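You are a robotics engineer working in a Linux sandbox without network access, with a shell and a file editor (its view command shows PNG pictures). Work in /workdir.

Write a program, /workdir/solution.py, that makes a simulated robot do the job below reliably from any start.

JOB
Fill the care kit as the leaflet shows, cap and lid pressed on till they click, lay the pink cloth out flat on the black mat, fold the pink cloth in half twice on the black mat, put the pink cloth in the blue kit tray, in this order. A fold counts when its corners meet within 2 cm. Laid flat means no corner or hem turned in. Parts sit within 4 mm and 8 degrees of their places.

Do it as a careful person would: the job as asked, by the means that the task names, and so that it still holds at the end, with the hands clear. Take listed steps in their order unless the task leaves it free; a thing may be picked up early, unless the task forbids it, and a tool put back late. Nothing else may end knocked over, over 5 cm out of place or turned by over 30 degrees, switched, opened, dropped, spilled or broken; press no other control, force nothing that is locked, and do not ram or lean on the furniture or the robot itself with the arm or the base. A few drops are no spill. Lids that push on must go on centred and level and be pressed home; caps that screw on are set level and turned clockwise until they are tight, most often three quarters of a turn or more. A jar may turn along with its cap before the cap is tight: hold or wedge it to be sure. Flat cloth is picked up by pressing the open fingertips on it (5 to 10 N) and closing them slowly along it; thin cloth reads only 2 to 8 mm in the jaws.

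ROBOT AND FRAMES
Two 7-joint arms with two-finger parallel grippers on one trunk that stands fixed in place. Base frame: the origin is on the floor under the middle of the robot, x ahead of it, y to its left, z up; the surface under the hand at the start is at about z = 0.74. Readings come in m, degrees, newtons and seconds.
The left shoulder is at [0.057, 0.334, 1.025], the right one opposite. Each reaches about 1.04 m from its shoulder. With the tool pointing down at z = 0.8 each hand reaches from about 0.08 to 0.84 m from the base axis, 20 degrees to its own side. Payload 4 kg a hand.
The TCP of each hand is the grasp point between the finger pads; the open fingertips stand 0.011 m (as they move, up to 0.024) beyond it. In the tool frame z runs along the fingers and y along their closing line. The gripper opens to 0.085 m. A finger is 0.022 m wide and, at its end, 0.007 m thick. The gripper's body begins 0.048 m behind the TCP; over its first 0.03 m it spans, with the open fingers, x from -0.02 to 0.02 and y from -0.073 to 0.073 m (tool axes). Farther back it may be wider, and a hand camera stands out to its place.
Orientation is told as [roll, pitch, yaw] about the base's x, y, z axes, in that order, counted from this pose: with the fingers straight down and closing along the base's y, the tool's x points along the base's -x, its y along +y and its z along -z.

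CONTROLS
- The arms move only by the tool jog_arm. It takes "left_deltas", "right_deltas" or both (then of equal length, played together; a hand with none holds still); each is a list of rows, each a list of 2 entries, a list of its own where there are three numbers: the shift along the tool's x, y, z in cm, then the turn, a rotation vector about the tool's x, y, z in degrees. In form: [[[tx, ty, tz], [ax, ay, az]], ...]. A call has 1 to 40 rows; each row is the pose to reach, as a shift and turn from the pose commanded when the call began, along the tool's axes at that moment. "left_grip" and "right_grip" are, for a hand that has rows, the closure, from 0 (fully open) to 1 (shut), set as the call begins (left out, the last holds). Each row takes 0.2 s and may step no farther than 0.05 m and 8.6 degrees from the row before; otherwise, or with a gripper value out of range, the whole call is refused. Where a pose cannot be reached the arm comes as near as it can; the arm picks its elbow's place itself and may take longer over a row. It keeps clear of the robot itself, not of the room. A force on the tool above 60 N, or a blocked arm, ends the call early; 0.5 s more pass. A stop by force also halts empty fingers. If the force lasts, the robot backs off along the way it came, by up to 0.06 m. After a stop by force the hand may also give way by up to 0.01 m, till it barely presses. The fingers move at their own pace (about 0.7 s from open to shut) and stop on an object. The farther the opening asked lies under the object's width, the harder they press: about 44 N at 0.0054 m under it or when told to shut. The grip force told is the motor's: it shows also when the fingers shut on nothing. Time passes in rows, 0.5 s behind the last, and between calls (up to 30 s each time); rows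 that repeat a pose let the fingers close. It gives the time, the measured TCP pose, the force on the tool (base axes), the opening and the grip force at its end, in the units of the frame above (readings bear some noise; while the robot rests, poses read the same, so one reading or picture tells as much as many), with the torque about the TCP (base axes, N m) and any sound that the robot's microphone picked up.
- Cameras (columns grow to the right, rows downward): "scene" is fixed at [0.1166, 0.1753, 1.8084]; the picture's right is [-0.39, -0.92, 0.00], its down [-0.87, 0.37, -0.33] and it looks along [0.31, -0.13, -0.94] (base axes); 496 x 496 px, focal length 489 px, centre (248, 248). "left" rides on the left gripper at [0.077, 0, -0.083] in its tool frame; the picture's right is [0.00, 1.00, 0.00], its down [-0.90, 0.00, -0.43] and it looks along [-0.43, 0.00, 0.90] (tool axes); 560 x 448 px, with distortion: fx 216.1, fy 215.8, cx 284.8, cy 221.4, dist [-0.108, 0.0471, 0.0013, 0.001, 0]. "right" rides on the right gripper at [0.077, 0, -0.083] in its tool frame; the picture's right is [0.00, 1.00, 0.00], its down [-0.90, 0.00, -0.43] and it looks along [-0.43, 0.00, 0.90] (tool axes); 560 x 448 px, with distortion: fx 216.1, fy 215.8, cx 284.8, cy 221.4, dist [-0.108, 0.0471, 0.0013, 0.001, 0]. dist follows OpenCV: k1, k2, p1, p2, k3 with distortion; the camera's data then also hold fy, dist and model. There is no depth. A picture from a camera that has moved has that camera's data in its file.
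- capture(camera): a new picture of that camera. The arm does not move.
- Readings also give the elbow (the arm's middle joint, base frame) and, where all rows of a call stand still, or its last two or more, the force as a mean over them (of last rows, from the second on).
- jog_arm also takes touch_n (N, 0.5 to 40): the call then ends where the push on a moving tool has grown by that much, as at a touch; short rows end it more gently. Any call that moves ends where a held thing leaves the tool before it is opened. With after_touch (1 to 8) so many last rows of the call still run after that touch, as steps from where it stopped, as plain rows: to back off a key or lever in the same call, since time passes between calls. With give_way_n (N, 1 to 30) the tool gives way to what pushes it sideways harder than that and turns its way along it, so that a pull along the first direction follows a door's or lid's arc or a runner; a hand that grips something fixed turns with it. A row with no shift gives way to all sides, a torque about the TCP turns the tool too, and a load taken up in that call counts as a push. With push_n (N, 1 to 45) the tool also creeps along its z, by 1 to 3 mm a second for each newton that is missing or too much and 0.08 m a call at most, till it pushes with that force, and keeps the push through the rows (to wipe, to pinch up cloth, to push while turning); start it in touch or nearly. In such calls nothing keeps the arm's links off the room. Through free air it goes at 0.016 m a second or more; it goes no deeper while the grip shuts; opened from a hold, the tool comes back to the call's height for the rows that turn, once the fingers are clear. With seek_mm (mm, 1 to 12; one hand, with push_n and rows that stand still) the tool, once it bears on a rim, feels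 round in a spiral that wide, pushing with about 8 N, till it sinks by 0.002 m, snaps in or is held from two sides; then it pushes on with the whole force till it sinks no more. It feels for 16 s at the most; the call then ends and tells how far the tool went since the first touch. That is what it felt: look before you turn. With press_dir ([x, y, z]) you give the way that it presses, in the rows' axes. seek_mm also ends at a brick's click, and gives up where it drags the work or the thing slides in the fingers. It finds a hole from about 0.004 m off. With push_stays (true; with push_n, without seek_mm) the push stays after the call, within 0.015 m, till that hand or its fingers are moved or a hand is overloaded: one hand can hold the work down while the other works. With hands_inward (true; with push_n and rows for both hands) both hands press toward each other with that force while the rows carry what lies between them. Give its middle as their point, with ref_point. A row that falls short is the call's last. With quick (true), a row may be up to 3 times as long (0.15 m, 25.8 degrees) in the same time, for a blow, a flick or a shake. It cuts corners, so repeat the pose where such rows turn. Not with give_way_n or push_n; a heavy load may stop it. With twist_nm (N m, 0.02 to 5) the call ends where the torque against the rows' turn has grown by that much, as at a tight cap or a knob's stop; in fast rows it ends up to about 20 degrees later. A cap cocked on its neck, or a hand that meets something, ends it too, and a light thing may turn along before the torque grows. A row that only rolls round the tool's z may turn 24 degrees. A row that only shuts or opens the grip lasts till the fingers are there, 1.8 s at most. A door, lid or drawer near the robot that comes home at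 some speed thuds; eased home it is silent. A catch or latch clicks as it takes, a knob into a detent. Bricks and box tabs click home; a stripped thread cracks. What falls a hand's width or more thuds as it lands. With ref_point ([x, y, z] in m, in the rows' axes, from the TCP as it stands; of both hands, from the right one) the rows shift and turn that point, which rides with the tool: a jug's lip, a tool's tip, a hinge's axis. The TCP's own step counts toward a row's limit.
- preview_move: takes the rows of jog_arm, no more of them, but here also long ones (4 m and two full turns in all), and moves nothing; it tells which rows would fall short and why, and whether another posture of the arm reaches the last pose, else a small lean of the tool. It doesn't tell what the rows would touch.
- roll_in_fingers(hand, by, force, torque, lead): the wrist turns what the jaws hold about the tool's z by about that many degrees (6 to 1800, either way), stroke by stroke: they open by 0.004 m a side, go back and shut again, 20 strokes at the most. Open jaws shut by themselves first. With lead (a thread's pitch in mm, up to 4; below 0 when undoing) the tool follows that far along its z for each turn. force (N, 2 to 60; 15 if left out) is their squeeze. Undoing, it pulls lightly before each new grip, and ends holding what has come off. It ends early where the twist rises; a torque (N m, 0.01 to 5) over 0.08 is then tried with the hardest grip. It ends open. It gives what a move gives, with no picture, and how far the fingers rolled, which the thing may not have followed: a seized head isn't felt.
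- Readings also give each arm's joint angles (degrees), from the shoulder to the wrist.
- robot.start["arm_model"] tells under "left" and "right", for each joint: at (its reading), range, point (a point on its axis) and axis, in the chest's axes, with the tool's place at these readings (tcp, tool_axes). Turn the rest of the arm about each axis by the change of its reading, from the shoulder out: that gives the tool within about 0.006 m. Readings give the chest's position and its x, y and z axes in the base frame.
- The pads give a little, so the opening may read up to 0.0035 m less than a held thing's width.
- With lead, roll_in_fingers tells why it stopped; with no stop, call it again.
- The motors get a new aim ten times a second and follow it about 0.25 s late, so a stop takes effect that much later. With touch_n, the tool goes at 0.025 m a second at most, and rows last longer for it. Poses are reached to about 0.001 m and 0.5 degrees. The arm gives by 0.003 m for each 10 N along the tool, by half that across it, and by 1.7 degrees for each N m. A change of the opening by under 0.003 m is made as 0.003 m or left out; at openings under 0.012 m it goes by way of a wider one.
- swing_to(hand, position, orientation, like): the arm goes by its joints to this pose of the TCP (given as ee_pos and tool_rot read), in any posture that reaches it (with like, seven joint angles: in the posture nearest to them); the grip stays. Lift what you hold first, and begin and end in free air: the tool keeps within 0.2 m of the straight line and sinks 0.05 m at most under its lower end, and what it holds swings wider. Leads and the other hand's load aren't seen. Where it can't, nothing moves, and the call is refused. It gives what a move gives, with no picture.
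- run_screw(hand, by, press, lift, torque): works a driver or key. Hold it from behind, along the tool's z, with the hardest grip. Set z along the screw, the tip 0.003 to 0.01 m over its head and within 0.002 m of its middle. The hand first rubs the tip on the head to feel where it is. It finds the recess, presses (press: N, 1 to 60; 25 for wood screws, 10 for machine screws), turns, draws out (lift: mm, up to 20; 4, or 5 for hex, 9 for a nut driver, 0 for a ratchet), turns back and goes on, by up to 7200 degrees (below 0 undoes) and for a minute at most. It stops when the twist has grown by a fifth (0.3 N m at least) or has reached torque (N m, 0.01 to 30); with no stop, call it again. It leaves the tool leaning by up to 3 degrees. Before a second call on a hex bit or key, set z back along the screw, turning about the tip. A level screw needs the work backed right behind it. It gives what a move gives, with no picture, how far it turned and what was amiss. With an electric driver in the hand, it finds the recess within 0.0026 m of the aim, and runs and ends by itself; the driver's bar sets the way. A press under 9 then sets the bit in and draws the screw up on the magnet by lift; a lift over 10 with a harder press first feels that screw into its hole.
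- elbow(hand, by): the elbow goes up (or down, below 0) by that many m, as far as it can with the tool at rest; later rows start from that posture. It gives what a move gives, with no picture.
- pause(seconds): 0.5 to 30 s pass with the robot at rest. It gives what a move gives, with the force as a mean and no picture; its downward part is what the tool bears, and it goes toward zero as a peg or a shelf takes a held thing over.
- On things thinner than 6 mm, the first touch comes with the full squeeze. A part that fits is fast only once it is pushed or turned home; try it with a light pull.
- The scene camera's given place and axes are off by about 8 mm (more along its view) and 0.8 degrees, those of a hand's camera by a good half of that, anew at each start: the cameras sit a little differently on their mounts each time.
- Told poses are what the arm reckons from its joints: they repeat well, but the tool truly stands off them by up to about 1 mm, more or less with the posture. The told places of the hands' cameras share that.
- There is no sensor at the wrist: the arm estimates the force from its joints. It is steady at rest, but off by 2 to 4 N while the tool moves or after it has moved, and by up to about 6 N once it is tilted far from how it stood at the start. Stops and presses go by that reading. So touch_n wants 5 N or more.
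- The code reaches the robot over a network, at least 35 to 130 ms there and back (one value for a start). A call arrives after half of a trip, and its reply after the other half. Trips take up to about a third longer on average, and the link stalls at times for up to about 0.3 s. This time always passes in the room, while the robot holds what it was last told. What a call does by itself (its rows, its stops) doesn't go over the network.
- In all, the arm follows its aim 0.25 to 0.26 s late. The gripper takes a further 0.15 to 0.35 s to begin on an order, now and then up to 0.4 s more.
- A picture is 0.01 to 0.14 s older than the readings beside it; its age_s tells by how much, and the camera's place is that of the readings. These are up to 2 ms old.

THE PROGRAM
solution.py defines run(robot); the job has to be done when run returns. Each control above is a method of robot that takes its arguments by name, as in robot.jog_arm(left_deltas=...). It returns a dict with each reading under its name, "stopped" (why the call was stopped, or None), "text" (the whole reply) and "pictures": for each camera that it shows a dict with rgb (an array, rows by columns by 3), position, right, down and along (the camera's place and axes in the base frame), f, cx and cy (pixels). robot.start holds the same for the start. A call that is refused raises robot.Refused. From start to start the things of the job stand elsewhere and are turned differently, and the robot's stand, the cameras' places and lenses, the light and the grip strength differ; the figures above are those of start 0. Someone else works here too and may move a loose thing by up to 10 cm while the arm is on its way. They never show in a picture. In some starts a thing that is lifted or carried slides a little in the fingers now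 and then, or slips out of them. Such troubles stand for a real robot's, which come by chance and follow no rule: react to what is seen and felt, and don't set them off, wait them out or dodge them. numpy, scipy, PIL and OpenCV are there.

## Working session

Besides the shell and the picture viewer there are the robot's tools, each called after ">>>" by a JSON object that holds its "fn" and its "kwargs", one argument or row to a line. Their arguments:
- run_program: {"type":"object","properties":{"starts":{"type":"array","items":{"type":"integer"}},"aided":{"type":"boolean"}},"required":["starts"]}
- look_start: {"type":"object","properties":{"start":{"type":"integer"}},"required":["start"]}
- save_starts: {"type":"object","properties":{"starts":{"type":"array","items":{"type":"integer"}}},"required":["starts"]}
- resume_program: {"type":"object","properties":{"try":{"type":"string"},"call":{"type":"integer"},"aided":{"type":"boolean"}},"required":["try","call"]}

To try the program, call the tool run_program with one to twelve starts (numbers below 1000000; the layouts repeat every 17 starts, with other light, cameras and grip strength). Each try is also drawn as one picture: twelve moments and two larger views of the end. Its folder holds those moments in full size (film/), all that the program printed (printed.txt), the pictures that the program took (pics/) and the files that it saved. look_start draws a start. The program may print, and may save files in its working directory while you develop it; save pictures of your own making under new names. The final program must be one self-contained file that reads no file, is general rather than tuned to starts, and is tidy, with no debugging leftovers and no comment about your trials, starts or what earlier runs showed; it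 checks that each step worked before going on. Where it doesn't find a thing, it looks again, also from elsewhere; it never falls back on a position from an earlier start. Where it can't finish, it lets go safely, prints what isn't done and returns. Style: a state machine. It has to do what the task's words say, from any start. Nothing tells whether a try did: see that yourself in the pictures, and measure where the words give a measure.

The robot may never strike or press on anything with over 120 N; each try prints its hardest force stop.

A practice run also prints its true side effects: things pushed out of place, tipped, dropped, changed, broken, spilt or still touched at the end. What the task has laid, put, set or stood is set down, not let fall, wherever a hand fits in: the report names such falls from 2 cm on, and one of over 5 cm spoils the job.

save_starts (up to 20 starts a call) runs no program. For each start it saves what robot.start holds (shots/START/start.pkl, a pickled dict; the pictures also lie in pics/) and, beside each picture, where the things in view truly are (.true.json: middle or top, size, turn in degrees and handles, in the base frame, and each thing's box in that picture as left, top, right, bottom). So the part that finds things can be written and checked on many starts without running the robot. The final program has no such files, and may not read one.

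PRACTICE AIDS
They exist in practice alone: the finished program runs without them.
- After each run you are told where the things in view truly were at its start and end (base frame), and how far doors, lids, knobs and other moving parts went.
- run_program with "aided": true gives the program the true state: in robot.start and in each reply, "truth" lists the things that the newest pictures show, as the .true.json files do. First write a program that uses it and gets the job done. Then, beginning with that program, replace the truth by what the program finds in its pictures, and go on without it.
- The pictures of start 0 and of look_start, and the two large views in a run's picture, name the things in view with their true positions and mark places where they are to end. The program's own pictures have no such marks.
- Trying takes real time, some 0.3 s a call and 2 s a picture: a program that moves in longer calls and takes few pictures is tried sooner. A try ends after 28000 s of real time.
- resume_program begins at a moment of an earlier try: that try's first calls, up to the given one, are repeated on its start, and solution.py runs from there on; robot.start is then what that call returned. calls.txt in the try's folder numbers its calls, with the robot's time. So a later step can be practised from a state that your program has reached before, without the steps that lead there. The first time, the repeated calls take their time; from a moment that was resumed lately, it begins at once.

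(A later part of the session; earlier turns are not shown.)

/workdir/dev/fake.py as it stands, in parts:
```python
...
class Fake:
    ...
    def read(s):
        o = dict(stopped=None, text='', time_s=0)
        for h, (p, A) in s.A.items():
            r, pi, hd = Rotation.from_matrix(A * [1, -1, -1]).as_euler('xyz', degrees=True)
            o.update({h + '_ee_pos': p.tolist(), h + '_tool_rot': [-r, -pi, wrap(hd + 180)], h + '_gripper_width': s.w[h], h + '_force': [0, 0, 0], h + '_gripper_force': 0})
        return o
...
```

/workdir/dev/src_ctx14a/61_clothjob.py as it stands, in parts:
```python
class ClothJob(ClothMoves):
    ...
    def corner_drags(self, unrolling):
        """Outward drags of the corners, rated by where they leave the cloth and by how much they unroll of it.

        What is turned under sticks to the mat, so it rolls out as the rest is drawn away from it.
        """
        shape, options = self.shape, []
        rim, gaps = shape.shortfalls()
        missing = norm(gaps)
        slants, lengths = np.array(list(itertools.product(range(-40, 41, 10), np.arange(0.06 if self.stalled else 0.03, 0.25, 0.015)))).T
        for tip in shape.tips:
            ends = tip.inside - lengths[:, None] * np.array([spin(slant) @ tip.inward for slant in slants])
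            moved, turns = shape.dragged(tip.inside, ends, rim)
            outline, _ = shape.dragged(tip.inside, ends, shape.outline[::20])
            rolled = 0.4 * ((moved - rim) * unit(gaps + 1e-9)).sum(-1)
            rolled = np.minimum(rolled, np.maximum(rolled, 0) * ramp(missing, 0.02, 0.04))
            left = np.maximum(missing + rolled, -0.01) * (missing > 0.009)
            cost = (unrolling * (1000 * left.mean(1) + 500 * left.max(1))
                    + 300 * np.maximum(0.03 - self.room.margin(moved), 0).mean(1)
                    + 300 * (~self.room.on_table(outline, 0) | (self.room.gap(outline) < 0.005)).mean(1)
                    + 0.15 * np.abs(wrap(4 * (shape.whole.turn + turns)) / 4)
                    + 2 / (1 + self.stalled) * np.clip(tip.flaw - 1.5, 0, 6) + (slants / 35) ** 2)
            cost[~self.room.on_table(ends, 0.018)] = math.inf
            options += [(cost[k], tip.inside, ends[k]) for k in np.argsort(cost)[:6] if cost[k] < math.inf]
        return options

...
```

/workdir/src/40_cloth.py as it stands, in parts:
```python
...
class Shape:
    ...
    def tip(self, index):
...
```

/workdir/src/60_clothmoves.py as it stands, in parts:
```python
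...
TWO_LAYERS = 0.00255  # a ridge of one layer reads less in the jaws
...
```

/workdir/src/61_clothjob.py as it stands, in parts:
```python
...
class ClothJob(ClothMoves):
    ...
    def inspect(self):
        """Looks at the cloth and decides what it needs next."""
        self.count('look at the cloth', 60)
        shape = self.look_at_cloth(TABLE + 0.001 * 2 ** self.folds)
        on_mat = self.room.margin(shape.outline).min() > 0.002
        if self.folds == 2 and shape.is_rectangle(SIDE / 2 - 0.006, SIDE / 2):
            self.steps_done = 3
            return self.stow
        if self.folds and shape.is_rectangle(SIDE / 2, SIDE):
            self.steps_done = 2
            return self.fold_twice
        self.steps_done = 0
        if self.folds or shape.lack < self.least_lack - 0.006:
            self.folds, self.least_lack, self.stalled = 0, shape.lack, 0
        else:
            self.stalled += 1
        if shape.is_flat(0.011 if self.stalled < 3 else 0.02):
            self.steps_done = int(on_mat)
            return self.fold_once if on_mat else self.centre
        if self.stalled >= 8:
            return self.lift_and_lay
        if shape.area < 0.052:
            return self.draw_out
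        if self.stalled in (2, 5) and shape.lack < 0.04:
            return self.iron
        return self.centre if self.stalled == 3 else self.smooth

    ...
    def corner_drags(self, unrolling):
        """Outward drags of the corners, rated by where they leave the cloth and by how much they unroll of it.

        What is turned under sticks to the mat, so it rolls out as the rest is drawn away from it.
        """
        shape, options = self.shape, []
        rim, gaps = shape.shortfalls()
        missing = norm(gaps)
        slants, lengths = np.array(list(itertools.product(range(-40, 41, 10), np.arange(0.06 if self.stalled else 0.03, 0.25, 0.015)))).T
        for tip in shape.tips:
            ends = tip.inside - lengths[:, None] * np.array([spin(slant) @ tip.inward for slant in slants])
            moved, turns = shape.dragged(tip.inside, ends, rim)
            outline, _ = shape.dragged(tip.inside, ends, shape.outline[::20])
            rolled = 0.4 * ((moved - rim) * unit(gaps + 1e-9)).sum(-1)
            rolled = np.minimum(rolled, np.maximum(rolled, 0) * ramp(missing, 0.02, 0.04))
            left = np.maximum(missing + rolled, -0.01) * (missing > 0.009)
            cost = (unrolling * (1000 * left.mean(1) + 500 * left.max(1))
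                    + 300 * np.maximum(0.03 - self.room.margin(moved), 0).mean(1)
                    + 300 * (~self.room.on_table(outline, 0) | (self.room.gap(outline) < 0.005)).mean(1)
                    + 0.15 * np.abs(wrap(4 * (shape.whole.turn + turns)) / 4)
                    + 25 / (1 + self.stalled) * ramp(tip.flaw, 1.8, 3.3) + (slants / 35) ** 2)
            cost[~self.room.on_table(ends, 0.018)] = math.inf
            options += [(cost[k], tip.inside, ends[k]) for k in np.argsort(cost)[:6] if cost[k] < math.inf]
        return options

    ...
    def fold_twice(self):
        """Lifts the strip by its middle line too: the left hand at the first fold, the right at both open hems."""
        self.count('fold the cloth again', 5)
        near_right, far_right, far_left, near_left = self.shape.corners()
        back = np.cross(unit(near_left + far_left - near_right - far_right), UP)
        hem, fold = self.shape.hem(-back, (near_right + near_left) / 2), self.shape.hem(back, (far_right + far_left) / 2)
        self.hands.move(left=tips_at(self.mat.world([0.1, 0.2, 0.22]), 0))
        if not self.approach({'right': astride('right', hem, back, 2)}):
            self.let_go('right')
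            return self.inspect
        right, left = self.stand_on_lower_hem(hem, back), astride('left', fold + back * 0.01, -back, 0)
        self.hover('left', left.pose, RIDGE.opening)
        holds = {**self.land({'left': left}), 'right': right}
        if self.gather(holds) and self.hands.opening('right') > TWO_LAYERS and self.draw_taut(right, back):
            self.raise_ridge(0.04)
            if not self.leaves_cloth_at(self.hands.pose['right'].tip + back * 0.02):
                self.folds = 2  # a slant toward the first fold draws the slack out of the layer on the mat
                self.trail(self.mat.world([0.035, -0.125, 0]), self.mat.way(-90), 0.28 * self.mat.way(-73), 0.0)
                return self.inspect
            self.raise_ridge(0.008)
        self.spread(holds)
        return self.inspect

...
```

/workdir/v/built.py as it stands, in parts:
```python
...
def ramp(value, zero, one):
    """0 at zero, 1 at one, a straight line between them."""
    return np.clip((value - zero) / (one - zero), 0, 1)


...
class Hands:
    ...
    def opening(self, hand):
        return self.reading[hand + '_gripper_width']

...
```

```bash
cd /workdir; cat src/00_head.py src/10_hands.py src/90_run.py; sed -n 1,80p src/50_job.py
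```

```text
"""Fills the care kit, then lays the pink cloth flat, folds it twice and puts it in the tray.

The job is a state machine (class Job). Every state looks before it acts and looks again
afterwards; what it sees decides which state comes next. Lengths are in m, angles in degrees.
"""
import itertools
import math
from contextlib import suppress
from dataclasses import dataclass, replace
from functools import cached_property
from typing import NamedTuple

import cv2
import numpy as np
from scipy.ndimage import distance_transform_edt, gaussian_filter1d, map_coordinates
from scipy.optimize import least_squares
from scipy.spatial.transform import Rotation

TABLE = 0.74
UP = np.array([0.0, 0.0, 1.0])
SHOULDER = {'left': np.array([0.06, 0.33, 1.025]), 'right': np.array([0.06, -0.33, 1.025])}
CAMERA_ON_TOOL = np.array([0.077, 0.0, -0.083])
FULL_OPENING = 0.085


# ---------------------------------------------------------------------------- geometry

def norm(v):
    return np.linalg.norm(v, axis=-1)


def unit(v):
    return v / norm(v)[..., None]


def bearing(v):
    return math.degrees(math.atan2(v[1], v[0]))


def towards(angle):
    return np.array([math.cos(math.radians(angle)), math.sin(math.radians(angle)), 0.0])


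def wrap(angle):
    return (angle + 180) % 360 - 180


def at(point, z):
    return np.array([point[0], point[1], z], float)


def spin(angle):
    c, s, _ = towards(angle)
    return np.array([[c, -s, 0], [s, c, 0], [0, 0, 1]])


def ring(count):
    """Level unit vectors all the way round."""
    return np.array([towards(360 * k / count) for k in range(count)])


def grid(half, step):
    """Level offsets that cover a square, row by row."""
    ticks = np.arange(-half, half + step / 2, step)
    return np.stack(np.meshgrid(ticks, ticks, [0.0], indexing='ij'), -1).reshape(-1, 3)


def square(values):
    """Values that belong to a grid, as an image."""
    return values.reshape(2 * (math.isqrt(len(values)),) + values.shape[1:])


def ramp(value, zero, one):
    """0 at zero, 1 at one, a straight line between them."""
    return np.clip((value - zero) / (one - zero), 0, 1)


@dataclass(frozen=True, eq=False)
class Place:
    """Where a flat thing lies and how it is turned."""
    origin: np.ndarray
    turn: float = 0.0

    def world(self, local):
        return self.origin + np.asarray(local) @ spin(self.turn).T

    def local(self, point):
        return (point - self.origin) @ spin(self.turn)

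    def way(self, angle):
        return towards(self.turn + angle)


# ---------------------------------------------------------------------------- hands

SHORT = 'the hand fell short'


class Interrupted(Exception):
    """A move did not get where it should: something was in the way, or left the fingers."""


class GiveUp(Exception):
    """The job cannot be finished."""


def tip_length(opening):
    """How far the fingertips stand beyond the grasp point."""
    return 0.0245 - 0.0135 * (opening / FULL_OPENING) ** 3


def hand_pieces(opening):
    """Points all over each piece of the hand (fingers, body, wrist, camera), in the tool's axes."""
    gap, tip = opening / 2, tip_length(opening)
    boxes = [((-0.011, 0.011), (gap, gap + 0.008), (-0.016, tip)),
             ((-0.012, 0.012), (gap, gap + 0.018), (-0.026, -0.012)),
             ((-0.020, 0.020), (gap * 0.8, gap + 0.032), (-0.048, -0.026)),
             ((-0.020, 0.020), (0, 0.073), (-0.080, -0.048)),
             ((-0.040, 0.040), (0, 0.060), (-0.200, -0.080)),
             ((0.040, 0.100), (0, 0.030), (-0.120, -0.066))]
    halves = [np.array(list(itertools.product(*(np.linspace(low, high, 2 + int((high - low) / 0.014))
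                                                for low, high in box)))) for box in boxes]
    return [half * [1, side, 1] for half in halves for side in (1, -1)]


@dataclass(frozen=True, eq=False)
class Pose:
    """A hand's grasp point. Its camera stands out toward heading and the fingers close across that;
    pitch leans the fingers toward the heading, roll to the left of it."""
    point: np.ndarray
    heading: float = 0.0
    pitch: float = 0.0
    roll: float = 0.0

    @property
    def angles(self):
        return np.array([self.heading, self.pitch, self.roll])

    @property
    def axes(self):
        turn = Rotation.from_euler('xyz', [self.roll, -self.pitch, self.heading], degrees=True)
        return turn.as_matrix() * [1, -1, -1]

    @property
    def tip(self):
        return self.point + self.axes[:, 2] * tip_length(0)

    def shifted(self, shift):
        return replace(self, point=self.point + shift)

    def at_least(self, z):
        return self.shifted(UP * max(0, z - self.point[2]))

    def holding(self, on_tool, point):
        """The same attitude, with the point on_tool (in the tool's axes) at point."""
        return replace(self, point=point - self.axes @ on_tool)

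    def blend(self, other, share):
        return Pose(self.point + (other.point - self.point) * share,
                    *(self.angles + (other.angles - self.angles) * share))


def azimuth(hand, point):
    return bearing(point - SHOULDER[hand])


def within_arm(hand, pose):
    return 0.28 < norm(pose.point - 0.31 * pose.axes[:, 2] - SHOULDER[hand]) < 0.712


def reachable(hand, pose):
    return within_arm(hand, pose) and abs(pose.heading - azimuth(hand, pose.point)) <= 135


LEANS = sorted(itertools.product(range(-60, 61, 3), repeat=2), key=lambda lean: math.hypot(*lean))
FINGERTIPS = np.array([0, 0, tip_length(0)])


def reaching(hand, pose, pivot=FINGERTIPS):
    """The pose, leant about pivot (in the tool's axes) by no more than the arm needs."""
    point = pose.point + pose.axes @ pivot
    poses = (replace(pose, pitch=pose.pitch + p, roll=pose.roll + r).holding(pivot, point) for p, r in LEANS)
    return next((leant for leant in poses if within_arm(hand, leant)), pose)


def tips_at(point, heading, pitch=0.0):
    return Pose(point, heading, pitch).holding(FINGERTIPS, point)


class Hands:
    """Both arms, moved in base coordinates."""

    def __init__(self, robot):
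        self.robot = robot
        self.reading = robot.start
        self.mounts = {hand: np.zeros(6) for hand in SHOULDER}
        self.pose = {hand: self.measured(hand) for hand in SHOULDER}  # as last commanded

    def measured(self, hand):
        point = np.array(self.reading[hand + '_ee_pos'], float)
        roll, pitch, yaw = self.reading[hand + '_tool_rot']
        ahead = azimuth(hand, point)
        return Pose(point, ahead + wrap(yaw + 180 - ahead), pitch, -roll)

    def track(self, hand, aim):
        """Keeps the commanded pose, and lets the readings slowly correct it."""
        now = self.measured(hand)
        close = norm(now.point - aim.point) < 0.002 and norm(now.angles - aim.angles) < 1.2
        self.pose[hand] = aim.blend(now, 0.2) if close else now

    def opening(self, hand):
        return self.reading[hand + '_gripper_width']

    def look(self, hand):
        picture = self.robot.capture(camera=hand)['pictures'][hand]
        return View(picture, self.measured(hand), self.opening(hand), self.mounts[hand])

    def heard_click(self):
        return any(word in self.reading['text'].partition('heard')[2] for word in ('snap', 'click'))

    def play(self, paths, opening=None, **options):
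        """Runs a list of poses for each hand, one a row. Returns why it stopped early, or None."""
        for first in range(0, len(next(iter(paths.values()))), 40):
            call = {}
            for hand, path in paths.items():
                now = self.pose[hand]
                call[hand + '_deltas'] = [[((pose.point - now.point) @ now.axes * 100).tolist(),
                                           Rotation.from_matrix(now.axes.T @ pose.axes).as_rotvec(degrees=True).tolist()]
                                          for pose in path[first:first + 40]]
                if opening is not None:
                    call[hand + '_grip'] = float(np.clip(1 - opening / FULL_OPENING, 0, 1))
            self.reading = self.robot.jog_arm(**call, **options)
            for hand, path in paths.items():
                aim = path[first:first + 40][-1]
                self.track(hand, aim)
                if self.reading['stopped'] or norm(self.pose[hand].point - aim.point) > 0.008 and 'push_n' not in options:
                    return self.reading['stopped'] or SHORT
        return None

    def paths(self, ways, step):
        """Straight lines through each hand's waypoints, cut into rows that keep the hands in step."""
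        ways = {hand: [self.pose[hand], *way] for hand, way in ways.items()}
        paths = {hand: [] for hand in ways}
        for k in range(1, len(next(iter(ways.values())))):
            rows = max(math.ceil(max(norm(way[k].point - way[k - 1].point) / step,
                                     norm(way[k].angles - way[k - 1].angles) / 7.2, 0.01)) for way in ways.values())
            for hand, way in ways.items():
                paths[hand] += [way[k - 1].blend(way[k], (row + 1) / rows) for row in range(rows)]
        return paths

    def move(self, step=0.04, opening=None, **ways):
        """Moves through free air; a hand is given a pose or a list of them."""
        paths = self.paths({hand: [reaching(hand, pose) for pose in (way if isinstance(way, list) else [way])]
                            for hand, way in ways.items()}, step)
        stopped = self.play({hand: path + path[-1:] for hand, path in paths.items()}, opening)
        if stopped == SHORT:  # after a press the arm's aim lies deeper than its readings
            stopped = self.play(self.paths({hand: path[-1:] for hand, path in paths.items()}, step), opening)
        if stopped:
            raise Interrupted(stopped)

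    def feel(self, hand, pose, force=6):
        """Moves slowly toward pose; tells whether the hand met something on the way."""
        return bool(self.play(self.paths({hand: [pose]}, 0.004), touch_n=force))

    def press(self, hand, force, rows, opening=None, **options):
        """Presses straight down through the rows: a list of poses, or a number of rows to stand still for."""
        now = self.pose[hand]
        path = [now] * rows if isinstance(rows, int) else rows
        return self.play({hand: path}, opening, push_n=force, press_dir=(-UP @ now.axes).tolist(), **options)

    def bear_down(self, paths, opening=None):
        """Aims the hands at poses within the table, so that the arms' give sets the force on it."""
        self.play(paths, opening)
        if not self.reading['stopped']:
            self.pose.update({hand: path[-1] for hand, path in paths.items()})

    def set_opening(self, opening, *hands):
        self.play({hand: [self.pose[hand]] for hand in hands}, opening)

    def swing(self, hand, pose):
        """Goes to pose by the joints, elbow up and the wrist in the middle of its range."""
        sign, ahead = (1 if hand == 'right' else -1), azimuth(hand, pose.point)
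        self.reading = self.robot.swing_to(
            hand=hand, position=pose.point.tolist(), orientation=[-pose.roll, pose.pitch, wrap(pose.heading + 180)],
            like=[sign * ahead, 0, 0, 105, 0, 55, sign * (pose.heading - ahead)])
        self.track(hand, pose)


def run(robot):
    hands = Hands(robot)
    kit = KitJob(hands)
    cloth = ClothJob(hands, kit)
    for job in (kit, cloth):
        try:
            job.run()
        except GiveUp as reason:
            with suppress(Interrupted, robot.Refused):
                job.recover()
            print(f'Gave up, as {reason}. Not done:', '; '.join(kit.undone() + cloth.undone()))
            return


# ---------------------------------------------------------------------------- the state machines

REST = {'left': Pose(np.array([0.5, 0.35, 1.05]), 0, 20), 'right': Pose(np.array([0.4, -0.4, 1.05]), 20, 20)}
OVER_PARTS = TABLE + 0.11  # nothing of the kit stands this high


def lookout(hand, point, height, heading=0.0, pitch=0.0):
    """The pose that has the hand's camera straight above point."""
    return reaching(hand, Pose(point, heading, pitch).holding(CAMERA_ON_TOOL, at(point, TABLE + height)), CAMERA_ON_TOOL)


class Machine:
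    """Each state is a method that does one step and returns the next state, or None at the end."""

    def __init__(self, hands):
        self.hands = hands
        self.tries = {}

    def run(self):
        state = self.begin
        while state:
            try:
                state = state()
            except (Interrupted, self.hands.robot.Refused) as reason:
                print('Interrupted:', reason)
                self.count('recover', 12)
                state = self.recover

    def count(self, what, most):
        """Counts a try at something and gives up when there have been too many."""
        self.tries[what] = self.tries.get(what, 0) + 1
        if self.tries[what] > most:
            raise GiveUp(f'it took too many tries to {what}')
        return self.tries[what]

    def look_from(self, hand, pose, opening=None):
        now = self.hands.pose[hand]
        self.hands.move(**{hand: [now.at_least(min(pose.point[2], OVER_PARTS + 0.03)), pose]}, opening=opening)
        return self.hands.look(hand)


KIT_ORDER = ('tin', 'blower', 'mist', 'lid', 'cap', 'brush', 'swab', 'dropper')  # the leaflet's steps
CLOSURES = {'lid': ('tin', 0.024), 'cap': ('mist', 0.066)}  # what it closes, and how high it sits on that
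FINGER_ROOM = 0.016


class Held(NamedTuple):
    name: str
    pose: Pose  # the hand's, where it took the part
    hanging: float  # how far the part's foot hangs under the grasp point


class KitJob(Machine):
    """Fills the kit with the right hand."""

    def __init__(self, hands):
        super().__init__(hands)
        self.tray = None
        self.views = []  # the last survey of the loose parts
        self.loose = {}  # name: foot, of the parts on the table
        self.seated = {}  # name: foot in the tray's frame
        self.clicked = set()
        self.held = None
        self.goal = None  # the hand's pose when the held part is home

    def undone(self):
        return [f'put the {name} in its place' for name in self.missing()]

    def missing(self):
        return [name for name in KIT_ORDER if name not in self.seated]

    # ---- finding the kit

    def begin(self):
        for hand in ('left', 'right'):
            self.hands.swing(hand, REST[hand])
        self.hands.set_opening(FULL_OPENING, 'left', 'right')
        return self.calibrate
```

```bash
cd /workdir; cp -r src dev/src_ctx15a; python3 - <<'E'
import re
p='src/61_clothjob.py'; s=open(p).read(); old=open('dev/src_ctx14a/61_clothjob.py').read()
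def fn(t,name):
    i=t.index('    def '+name+'('); j=t.index('\n    def ',i+5); return t[i:j]
s=s.replace(fn(s,'draw_out'),fn(old,'draw_out'))
s=s.replace("25 / (1 + self.stalled) * ramp(tip.flaw, 1.8, 3.3)","2 / (1 + self.stalled) * np.clip(tip.flaw - 1.5, 0, 6)")
s=s.replace("fold + back * 0.01,","fold + back * 0.005,").replace(" and self.hands.opening('right') > TWO_LAYERS","")
open(p,'w').write(s)
p='src/40_cloth.py'; s=open(p).read(); s=s.replace(fn(s,'hems')+'\n',''); open(p,'w').write(s)
p='src/60_clothmoves.py'; s=open(p).read(); s=re.sub(r'TWO_LAYERS = .*\n','',s); open(p,'w').write(s)
E
diff dev/src_ctx14a/40_cloth.py src/40_cloth.py; ls runs | tail -30; dev/st.sh 091 500; cat dev/seg.sh
```

```text
084_start52
084_start53
084_start56
084_start57
084_start58
084_start60
084_start61
084_start63
084_start64
084_start65
084_start66
084_start67
085_start57
086_start57
087_start57
088_start63
089_start63
090_start63
091_start68
091_start71
091_start72
091_start76
091_start77
091_start82
091_start84
091_start85
091_start88
091_start93
091_start94
091_start99
11:15:49
091_start68 Interrupted: the hand fell short STORY sur k k k k k k k k 22 D 49 D 57 D 64 S 66 S 78 S 83 S 86 S 89 S 92 S S S 97 P2.0/2.0 J2.0/2.0 50 T-B[21,13][-8,13] h1 h-0 P5.5/1.5 J37.6/37.6 42 T-B[27,19][1,16] REJECTED
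091_start71 Interrupted: the fingers are empty STORY sur rec sur k k k k k k k k 31 D 46 D 66 S 72 S 91 S 97 S 96 S 98 S 98 S 97 I 98 P2.0/2.0 J2.0/2.0 49 T-B[-1,6][4,17] h-0 h-2 h0 P0.0/3.2 J38.3/38.0 45 T-B[1,6][12,14] REJECTED
091_start72 STORY sur k k k k k k k k 28 D 51 D 59 S 77 S 80 S 95 S 98 S 95 S 95 I 98 C 99 P2.3/2.1 J2.3/2.1 49 T-B[1,-1][1,1] h-1 h-5 h0 P6.3/2.3 J38.0/38.0 43 T-B[4,5][6,5] REJECTED
091_start76 STORY sur k k k k k k k k 27 D 42 D 70 S 79 S 94 S 96 S 97 I 99 P1.9/2.3 J1.9/2.3 50 T-B[-2,0][4,6] h-2 h-3 h0 P2.3/4.2 R3.4 J1.9/3.0 24 all21 [3,2][3,-19][2,1] F1.5 J1.5 26 all24 [2,1][0,-20][-7,-21]
091_start77 STORY sur k k k k k k k k 34 D 34 D 53 D 70 S 78 S 93 S 95 S 95 S 95 I S 96 S 97 I 98 C 96 C 96 I 98 P2.0/2.0 J2.0/2.0 50 T-B[-1,-2][-4,-4] h-2 h-4 h-0 P7.5/3.6 R4.8 J2.3/3.6 25 all24 [-24,4][-9,-6][-9,5] F4.4 J4.4 25 all14 [-14,-2][-9,-6][-1,-2]
091_start82 Gave up, as CAP. Not done: lay the cloth flat; fold it in half; fold it in half again; put it in the tray STORY sur k k k k k k k k 34 D 44 D 50 D 53 D 64 S 79 S 77 S 77 S 77 C 79 S 81 S 81 S 81 S 81 D 89 S 95 S 95 S 93 S C 96 S 97 S 97 S 94 I 97 C 94 S
091_start84 STORY sur k k k k k k k k 28 D 46 D 63 S 98 C 100 P2.3/1.9 J2.3/1.9 50 T-B[-1,-1][-1,2] h-2 h-2 h-0 P1.1/2.3 J37.6/38.0 44 T-B[6,-3][3,5] REJECTED
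091_start85 STORY sur k k k k k k k k 23 D 51 D 56 D 62 S 55 D 59 S 81 S 91 S 93 S 94 S 98 P2.3/2.3 J2.3/2.3 49 T-B[-2,3][-2,-2] h-2 h-6 h-5 h-0 P8.4/3.2 R3.5 J2.3/4.3 25 all18 [2,1][9,-10][0,6] F3.5 J3.2 25 all11 [3,1][8,-5][0,2]
091_start88 STORY sur k k k k k k k k 31 D 48 D 70 S 85 S 92 S 97 S 97 S 94 I 97 C 95 S 97 C 98 P2.3/2.0 J2.3/2.0 49 T-B[-2,-1][6,6] h-0 h-3 h-0 P2.3/2.9 R2.3 J2.0/2.3 25 all25 [-4,3][-8,-22][-2,1] F3.6 J3.6 25 all10 [-2,-1][-2,-10][-1,-2]
091_start93 STORY sur k k k k k k k k 26 D 40 D 54 D 79 S 93 S 96 C 95 S 98 P2.4/2.4 J2.4/2.4 49 T-B[-2,-1][3,2] h-1 h-6 h-3 h0 P2.0/1.5 J38.4/38.4 41 T-B[0,3][5,2] REJECTED
091_start94 Gave up, as CAP. Not done: lay the cloth flat; fold it in half; fold it in half again; put it in the tray STORY sur k k k k k k k k 33 D 35 D 52 D 65 S 77 S 78 S 79 S 80 S 80 S 81 C 82 S 83 S 82 S 83 S 83 S 83 C 83 S 83 S 83 S 83 S 84 P2.6/2.9 J2.6/2.6 91 S 92 S 92 S 92 C 91 S
091_start99 STORY sur k k k k k k k k 34 D 41 D 49 D 62 S 59 S 66 S S 92 S 87 S C 98 P2.4/2.1 J2.4/2.1 49 T-B[19,7][-4,5] h0 h-0 P1.8/3.5 R2.8 J1.8/2.8 24 all32 [-14,1][-24,-18][-2,5] F1.8 J0.0 22 all29 [-13,1][-23,-18][-4,2] F2.1 J1.0 25 all52 [-5,0][-13,-27][37,-21]
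#!/bin/bash
# seg.sh RUNDIR FROM TO [width]: log between two patterns, one line a call
sed -n "/$2/,/$3/p" /workdir/runs/$1/log.txt | sed -E 's/F=\[[^]]*\]//g; s/\{[^}]*\}//; s/\.[0-9]([],])/\1/g' | paste -sd' ' | sed 's/  #/\n#/g' | sed -E 's/ +/ /g; s/, /,/g' | cut -c1-${4:-200}
```

```bash
cd /workdir; cat /tmp/m5.py; cat dev/off.py; cat dev/xs.py | head -40; ls runs/091_start76 | head -80 | tr '\n' ' '; grep -n "cloth \[" runs/091_start76/log.txt | awk 'NR%6==0' | tail -32 | cut -c1-150
```

```text
import sys,glob,re,cv2,numpy as np
no=sys.argv[1]; L=[]
for s in sys.argv[2].split(','):
    d=f'/workdir/runs/{no}_start{s}'; log=open(d+'/log.txt').read()
    n=int(re.findall(r'#(\d+) capture',log.split('STATE fold_once')[0])[-1])
    fs=sorted(glob.glob(d+'/dbg_*.png'),key=lambda f:int(re.findall(r'\d+',f)[-1]))
    fs=[f for f in fs if int(f[-7:-4])>=n][:3]
    row=[cv2.resize(cv2.imread(f)[50:490,50:490],(330,330),interpolation=cv2.INTER_AREA) for f in fs]
    while len(row)<3: row.append(np.zeros((330,330,3),np.uint8))
    cv2.putText(row[0],'s'+s,(4,14),0,.5,(0,255,255),1,cv2.LINE_AA)
    L.append(np.hstack(row))
while len(L)%2: L.append(np.zeros_like(L[0]))
cv2.imwrite('/workdir/v/m.png',np.vstack([np.hstack(L[i:i+2]) for i in range(0,len(L),2)]))
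import glob, json, pickle, os, sys, time
_src = ''.join(open(f).read() for f in sorted(glob.glob('/workdir/src/*.py')))
exec(compile(_src, '/workdir/v/built.py', 'exec')); open('/workdir/v/built.py', 'w').write(_src)
def load(run, tag):
    f = glob.glob(f'/workdir/runs/{run}/cap_*_{tag}.pkl')
    return pickle.load(open(f[0], 'rb')) if f else (None, None)
def sheet(L, cols, name='/workdir/v/m.png'):
    L = [np.clip(x, 0, 255).astype(np.uint8) for x in L]
    L = [np.dstack([x] * 3) if x.ndim == 2 else x for x in L]
    while len(L) % cols: L.append(np.zeros_like(L[0]))
    cv2.imwrite(name, np.vstack([np.hstack(L[i:i + cols]) for i in range(0, len(L), cols)])[:, :, ::-1])
NAMES = dict(tin='silver polish tin', blower='red dust blower', mist='blue mist bottle', lid='purple tin lid', cap='orange pump cap', brush='yellow port brush', swab='green swab tube', dropper='brown dropper bottle')

def cap(d, n, opening=0.085):
    """(View, truth dict) of capture n of run folder d"""
    c = pickle.load(open(f'/workdir/runs/{d}/cap_{n:03d}.pkl', 'rb'))
    if len(c) == 4:
        pic, o, m, t = c
        A = np.array([pic['right'], pic['down'], pic['along']]).T @ np.array([[0, 1, 0], [-.9026, 0, -.4305], [-.4305, 0, .9026]])
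        r, p, h = Rotation.from_matrix(A * [1, -1, -1]).as_euler('xyz', degrees=True)
        pose = Pose(o, h, -p, r).holding(CAMERA_ON_TOOL, o)
    else:
        pic, q, opening, m, t = c; pose = Pose(*q)
    return View(pic, pose, opening, m), {x['name']: x for x in t or []}
"""xs.py RUN cols scale [crop] [pattern]: montage of the x_*.png pictures"""
import sys, glob, os, cv2, numpy as np
runs, cols, sc = sys.argv[1].split(','), int(sys.argv[2]), float(sys.argv[3])
crop = eval(sys.argv[4]) if len(sys.argv) > 4 else None
pats = sys.argv[5].split(',') if len(sys.argv) > 5 else ['']
L = []
for r in runs:
  for d in sorted(glob.glob(f'/workdir/runs/{r}*'), key=lambda d: int(d.split('start')[-1])):
    for f in sorted(f for p in pats for f in glob.glob(f'{d}/x_*{p}*.png')):
        im = cv2.imread(f)
        if crop: im = im[crop[1]:crop[3], crop[0]:crop[2]]
        im = cv2.resize(im, None, fx=sc, fy=sc, interpolation=cv2.INTER_AREA if sc < 1 else cv2.INTER_CUBIC)
        cv2.putText(im, d.split('/')[-1].replace('_start', 's') + ' ' + os.path.basename(f)[2:-4], (4, 14), 0, 0.5, (0, 255, 255), 1, cv2.LINE_AA); L.append(im)
while len(L) % cols: L.append(np.zeros_like(L[0]))
cv2.imwrite('/workdir/v/m.png', np.vstack([np.hstack(L[i:i + cols]) for i in range(0, len(L), cols)]))
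calls.txt cap_005.pkl cap_007.pkl cap_009.pkl cap_011.pkl cap_013.pkl cap_015.pkl cap_017.pkl cap_019.pkl cap_021.pkl cap_023.pkl cap_025.pkl cap_027.pkl cap_032.pkl cap_037.pkl cap_039.pkl cap_041.pkl cap_046.pkl cap_051.pkl cap_053.pkl cap_055.pkl cap_060.pkl cap_065.pkl cap_067.pkl cap_069.pkl cap_074.pkl cap_081.pkl cap_083.pkl cap_085.pkl cap_090.pkl cap_097.pkl cap_099.pkl cap_101.pkl cap_106.pkl cap_111.pkl cap_113.pkl cap_115.pkl cap_120.pkl cap_125.pkl cap_127.pkl cap_129.pkl cap_134.pkl cap_139.pkl cap_141.pkl cap_144.pkl cap_146.pkl cap_148.pkl cap_150.pkl cap_152.pkl cap_154.pkl cap_156.pkl cap_158.pkl cap_160.pkl cap_167.pkl cap_173.pkl cap_179.pkl cap_185.pkl cap_191.pkl cap_197.pkl cap_203.pkl cap_206.pkl cap_225.pkl cap_228.pkl cap_229.pkl cap_234.pkl cap_236.pkl cap_253.pkl cap_261.pkl cap_264.pkl cap_266.pkl cap_279.pkl dbg_160.png dbg_167.png dbg_173.png dbg_179.png dbg_185.png dbg_191.png dbg_197.png dbg_203.png dbg_225.png 318:      cloth [[408, 48, 20], [347, 130, 3], [335, 227, 22], [254, 45, 1]] 0.28
340:      cloth [[81, -38, 1], [85, 34, 15], [-169, 110, 1], [-94, -80, 1]] 0.41
360:      cloth [[99, -41, 1], [149, 143, 4], [-146, 170, 1], [-105, -90, 1]] 0.71
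382:      cloth [[92, -36, 1], [113, 190, 4], [-177, 252, 1], [-157, -33, 24]] 0.81
408:      cloth [[109, -47, 1], [127, 247, 4], [-171, 257, 1], [-155, -26, 25]] 0.96
428:      cloth [[180, -98, 1], [176, 197, 4], [-117, 203, 1], [-104, -76, 25]] 0.98
448:      cloth [[176, -93, 1], [179, 203, 5], [-118, 208, 1], [-122, -90, 1]] 1.0
471:      cloth [[176, -93, 1], [179, 202, 5], [-118, 208, 1], [-119, -87, 14]] 1.0
483:      cloth [[159, -95, 1], [164, 203, 5], [-100, 208, 1], [-99, -88, 14]] 0.9
496:      cloth [[-90, -198, 1], [-88, 101, 1], [-90, 101, 2], [-86, -193, 18]] 0.51
518:      cloth [[-90, -198, 1], [-88, 101, 1], [-90, 101, 2], [-86, -192, 18]] 0.52
538:      cloth [[-90, -197, 1], [-88, 101, 1], [-90, 99, 1], [-87, -189, 15]] 0.5
550:      cloth [[-90, -190, 1], [-88, 93, 1], [-85, 92, 2], [-80, -180, 17]] 0.48
563:      cloth [[-71, -181, 1], [-92, 76, 1], [-89, 76, 2], [-60, -174, 16]] 0.44
578:      cloth [[-45, 3, 1], [-42, 5, 1], [-43, 4, 2], [-42, -16, 1]] 0.24
600:      cloth [[-45, 3, 1], [-42, 5, 1], [-43, 4, 2], [-42, -16, 1]] 0.25
617:      cloth [[-45, 3, 1], [-42, 5, 1], [-44, 2, 2], [-42, -16, 1]] 0.25
630:      cloth [[-28, -259, 5], [-26, -258, 5], [-35, -280, 7], [-28, -279, 5]] 0.27
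```

```bash
cd /workdir; grep -E "cloth \[|STATE|#[0-9]+ " runs/091_start76/log.txt | sed -n '/#191 /,/#262 /p' | awk '/^  #/{c=$1; next} /STATE/{print $2; next} {sub(/.*\], \[/,"["); printf "%s%s  ", c, $0}' | sed 's/, /,/g' | fold -w 4000; cat > /tmp/z.py <<'E'
import sys,glob,re,cv2,numpy as np
L=[]
for d in sys.argv[1:]:
    d='/workdir/runs/'+d; log=open(d+'/log.txt').read()
    n=int(re.findall(r'#(\d+) capture',log.split('STATE fold_once')[0])[-1])
    fs=sorted(glob.glob(d+'/shot_*.png'))
    fs=[f for f in fs if int(f[-7:-4])>=n][:4]
    L.append(np.hstack([cv2.resize(cv2.imread(f),None,fx=.7,fy=.7,interpolation=cv2.INTER_AREA) for f in fs]))
cv2.imwrite('/workdir/v/m.png',np.vstack(L))
E
python3 /tmp/z.py 091_start76 091_start77 091_start88
```

```text
smooth
#192[-104,-76,25]] 0.98  #193[-104,-76,25]] 0.98  #194[-65,-43,25]] 1.0  #195[-65,-43,25]] 1.0  inspect
#196[-65,-43,25]] 1.0  iron
#198[-65,-43,25]] 1.0  #199[-67,-45,24]] 1.0  #200[-122,-90,1]] 1.0  #201[-119,-87,14]] 1.0  inspect
#202[-119,-87,14]] 1.0  fold_once
#204[-119,-87,14]] 1.0  #205[-119,-87,14]] 1.0  #207[-119,-87,14]] 1.0  #208[-119,-87,14]] 1.0  #209[-115,-87,14]] 1.0  #210[-112,-87,14]] 0.98  #211[-109,-87,14]] 0.97  #212[-105,-87,14]] 0.93  #213[-102,-87,14]] 0.93  #214[-99,-88,14]] 0.9  #215[-98,-87,14]] 0.88  #216[-99,-86,14]] 0.88  #217[-92,-85,14]] 0.82  #218[-174,-194,36]] 0.09  #219[-86,-193,18]] 0.49  #220[-86,-193,18]] 0.51  #221[-86,-192,18]] 0.52  #222[-86,-192,18]] 0.52  #223[-86,-192,18]] 0.52  inspect
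#224[-86,-192,18]] 0.52  fold_twice
#226[-86,-192,18]] 0.52  #227[-86,-192,18]] 0.52  #230[-86,-192,18]] 0.52  #231[-86,-192,18]] 0.51  #232[-86,-192,18]] 0.51  #233[-86,-190,17]] 0.5  #235[-87,-189,15]] 0.5  #237[-87,-189,15]] 0.5  #238[-87,-189,15]] 0.5  #239[-87,-189,15]] 0.5  #240[-87,-189,15]] 0.5  #241[-86,-188,16]] 0.51  #242[-85,-184,18]] 0.5  #243[-80,-180,17]] 0.48  #244[-82,-178,17]] 0.47  #245[-83,-172,17]] 0.46  #246[-81,-172,17]] 0.45  #247[-80,-171,16]] 0.45  #248[-69,-173,16]] 0.44  #249[-60,-174,16]] 0.44  #250[-66,-177,16]] 0.45  #251[-70,-172,17]] 0.44  #252[-76,-163,17]] 0.41  #254[-114,117,41]] 0.1  #255[-41,-8,1]] 0.24  #256[-42,-16,1]] 0.24  #257[-42,-16,1]] 0.24  #258[-42,-16,1]] 0.25  #259[-42,-16,1]] 0.25  inspect
#260[-42,-16,1]] 0.25  stow
```

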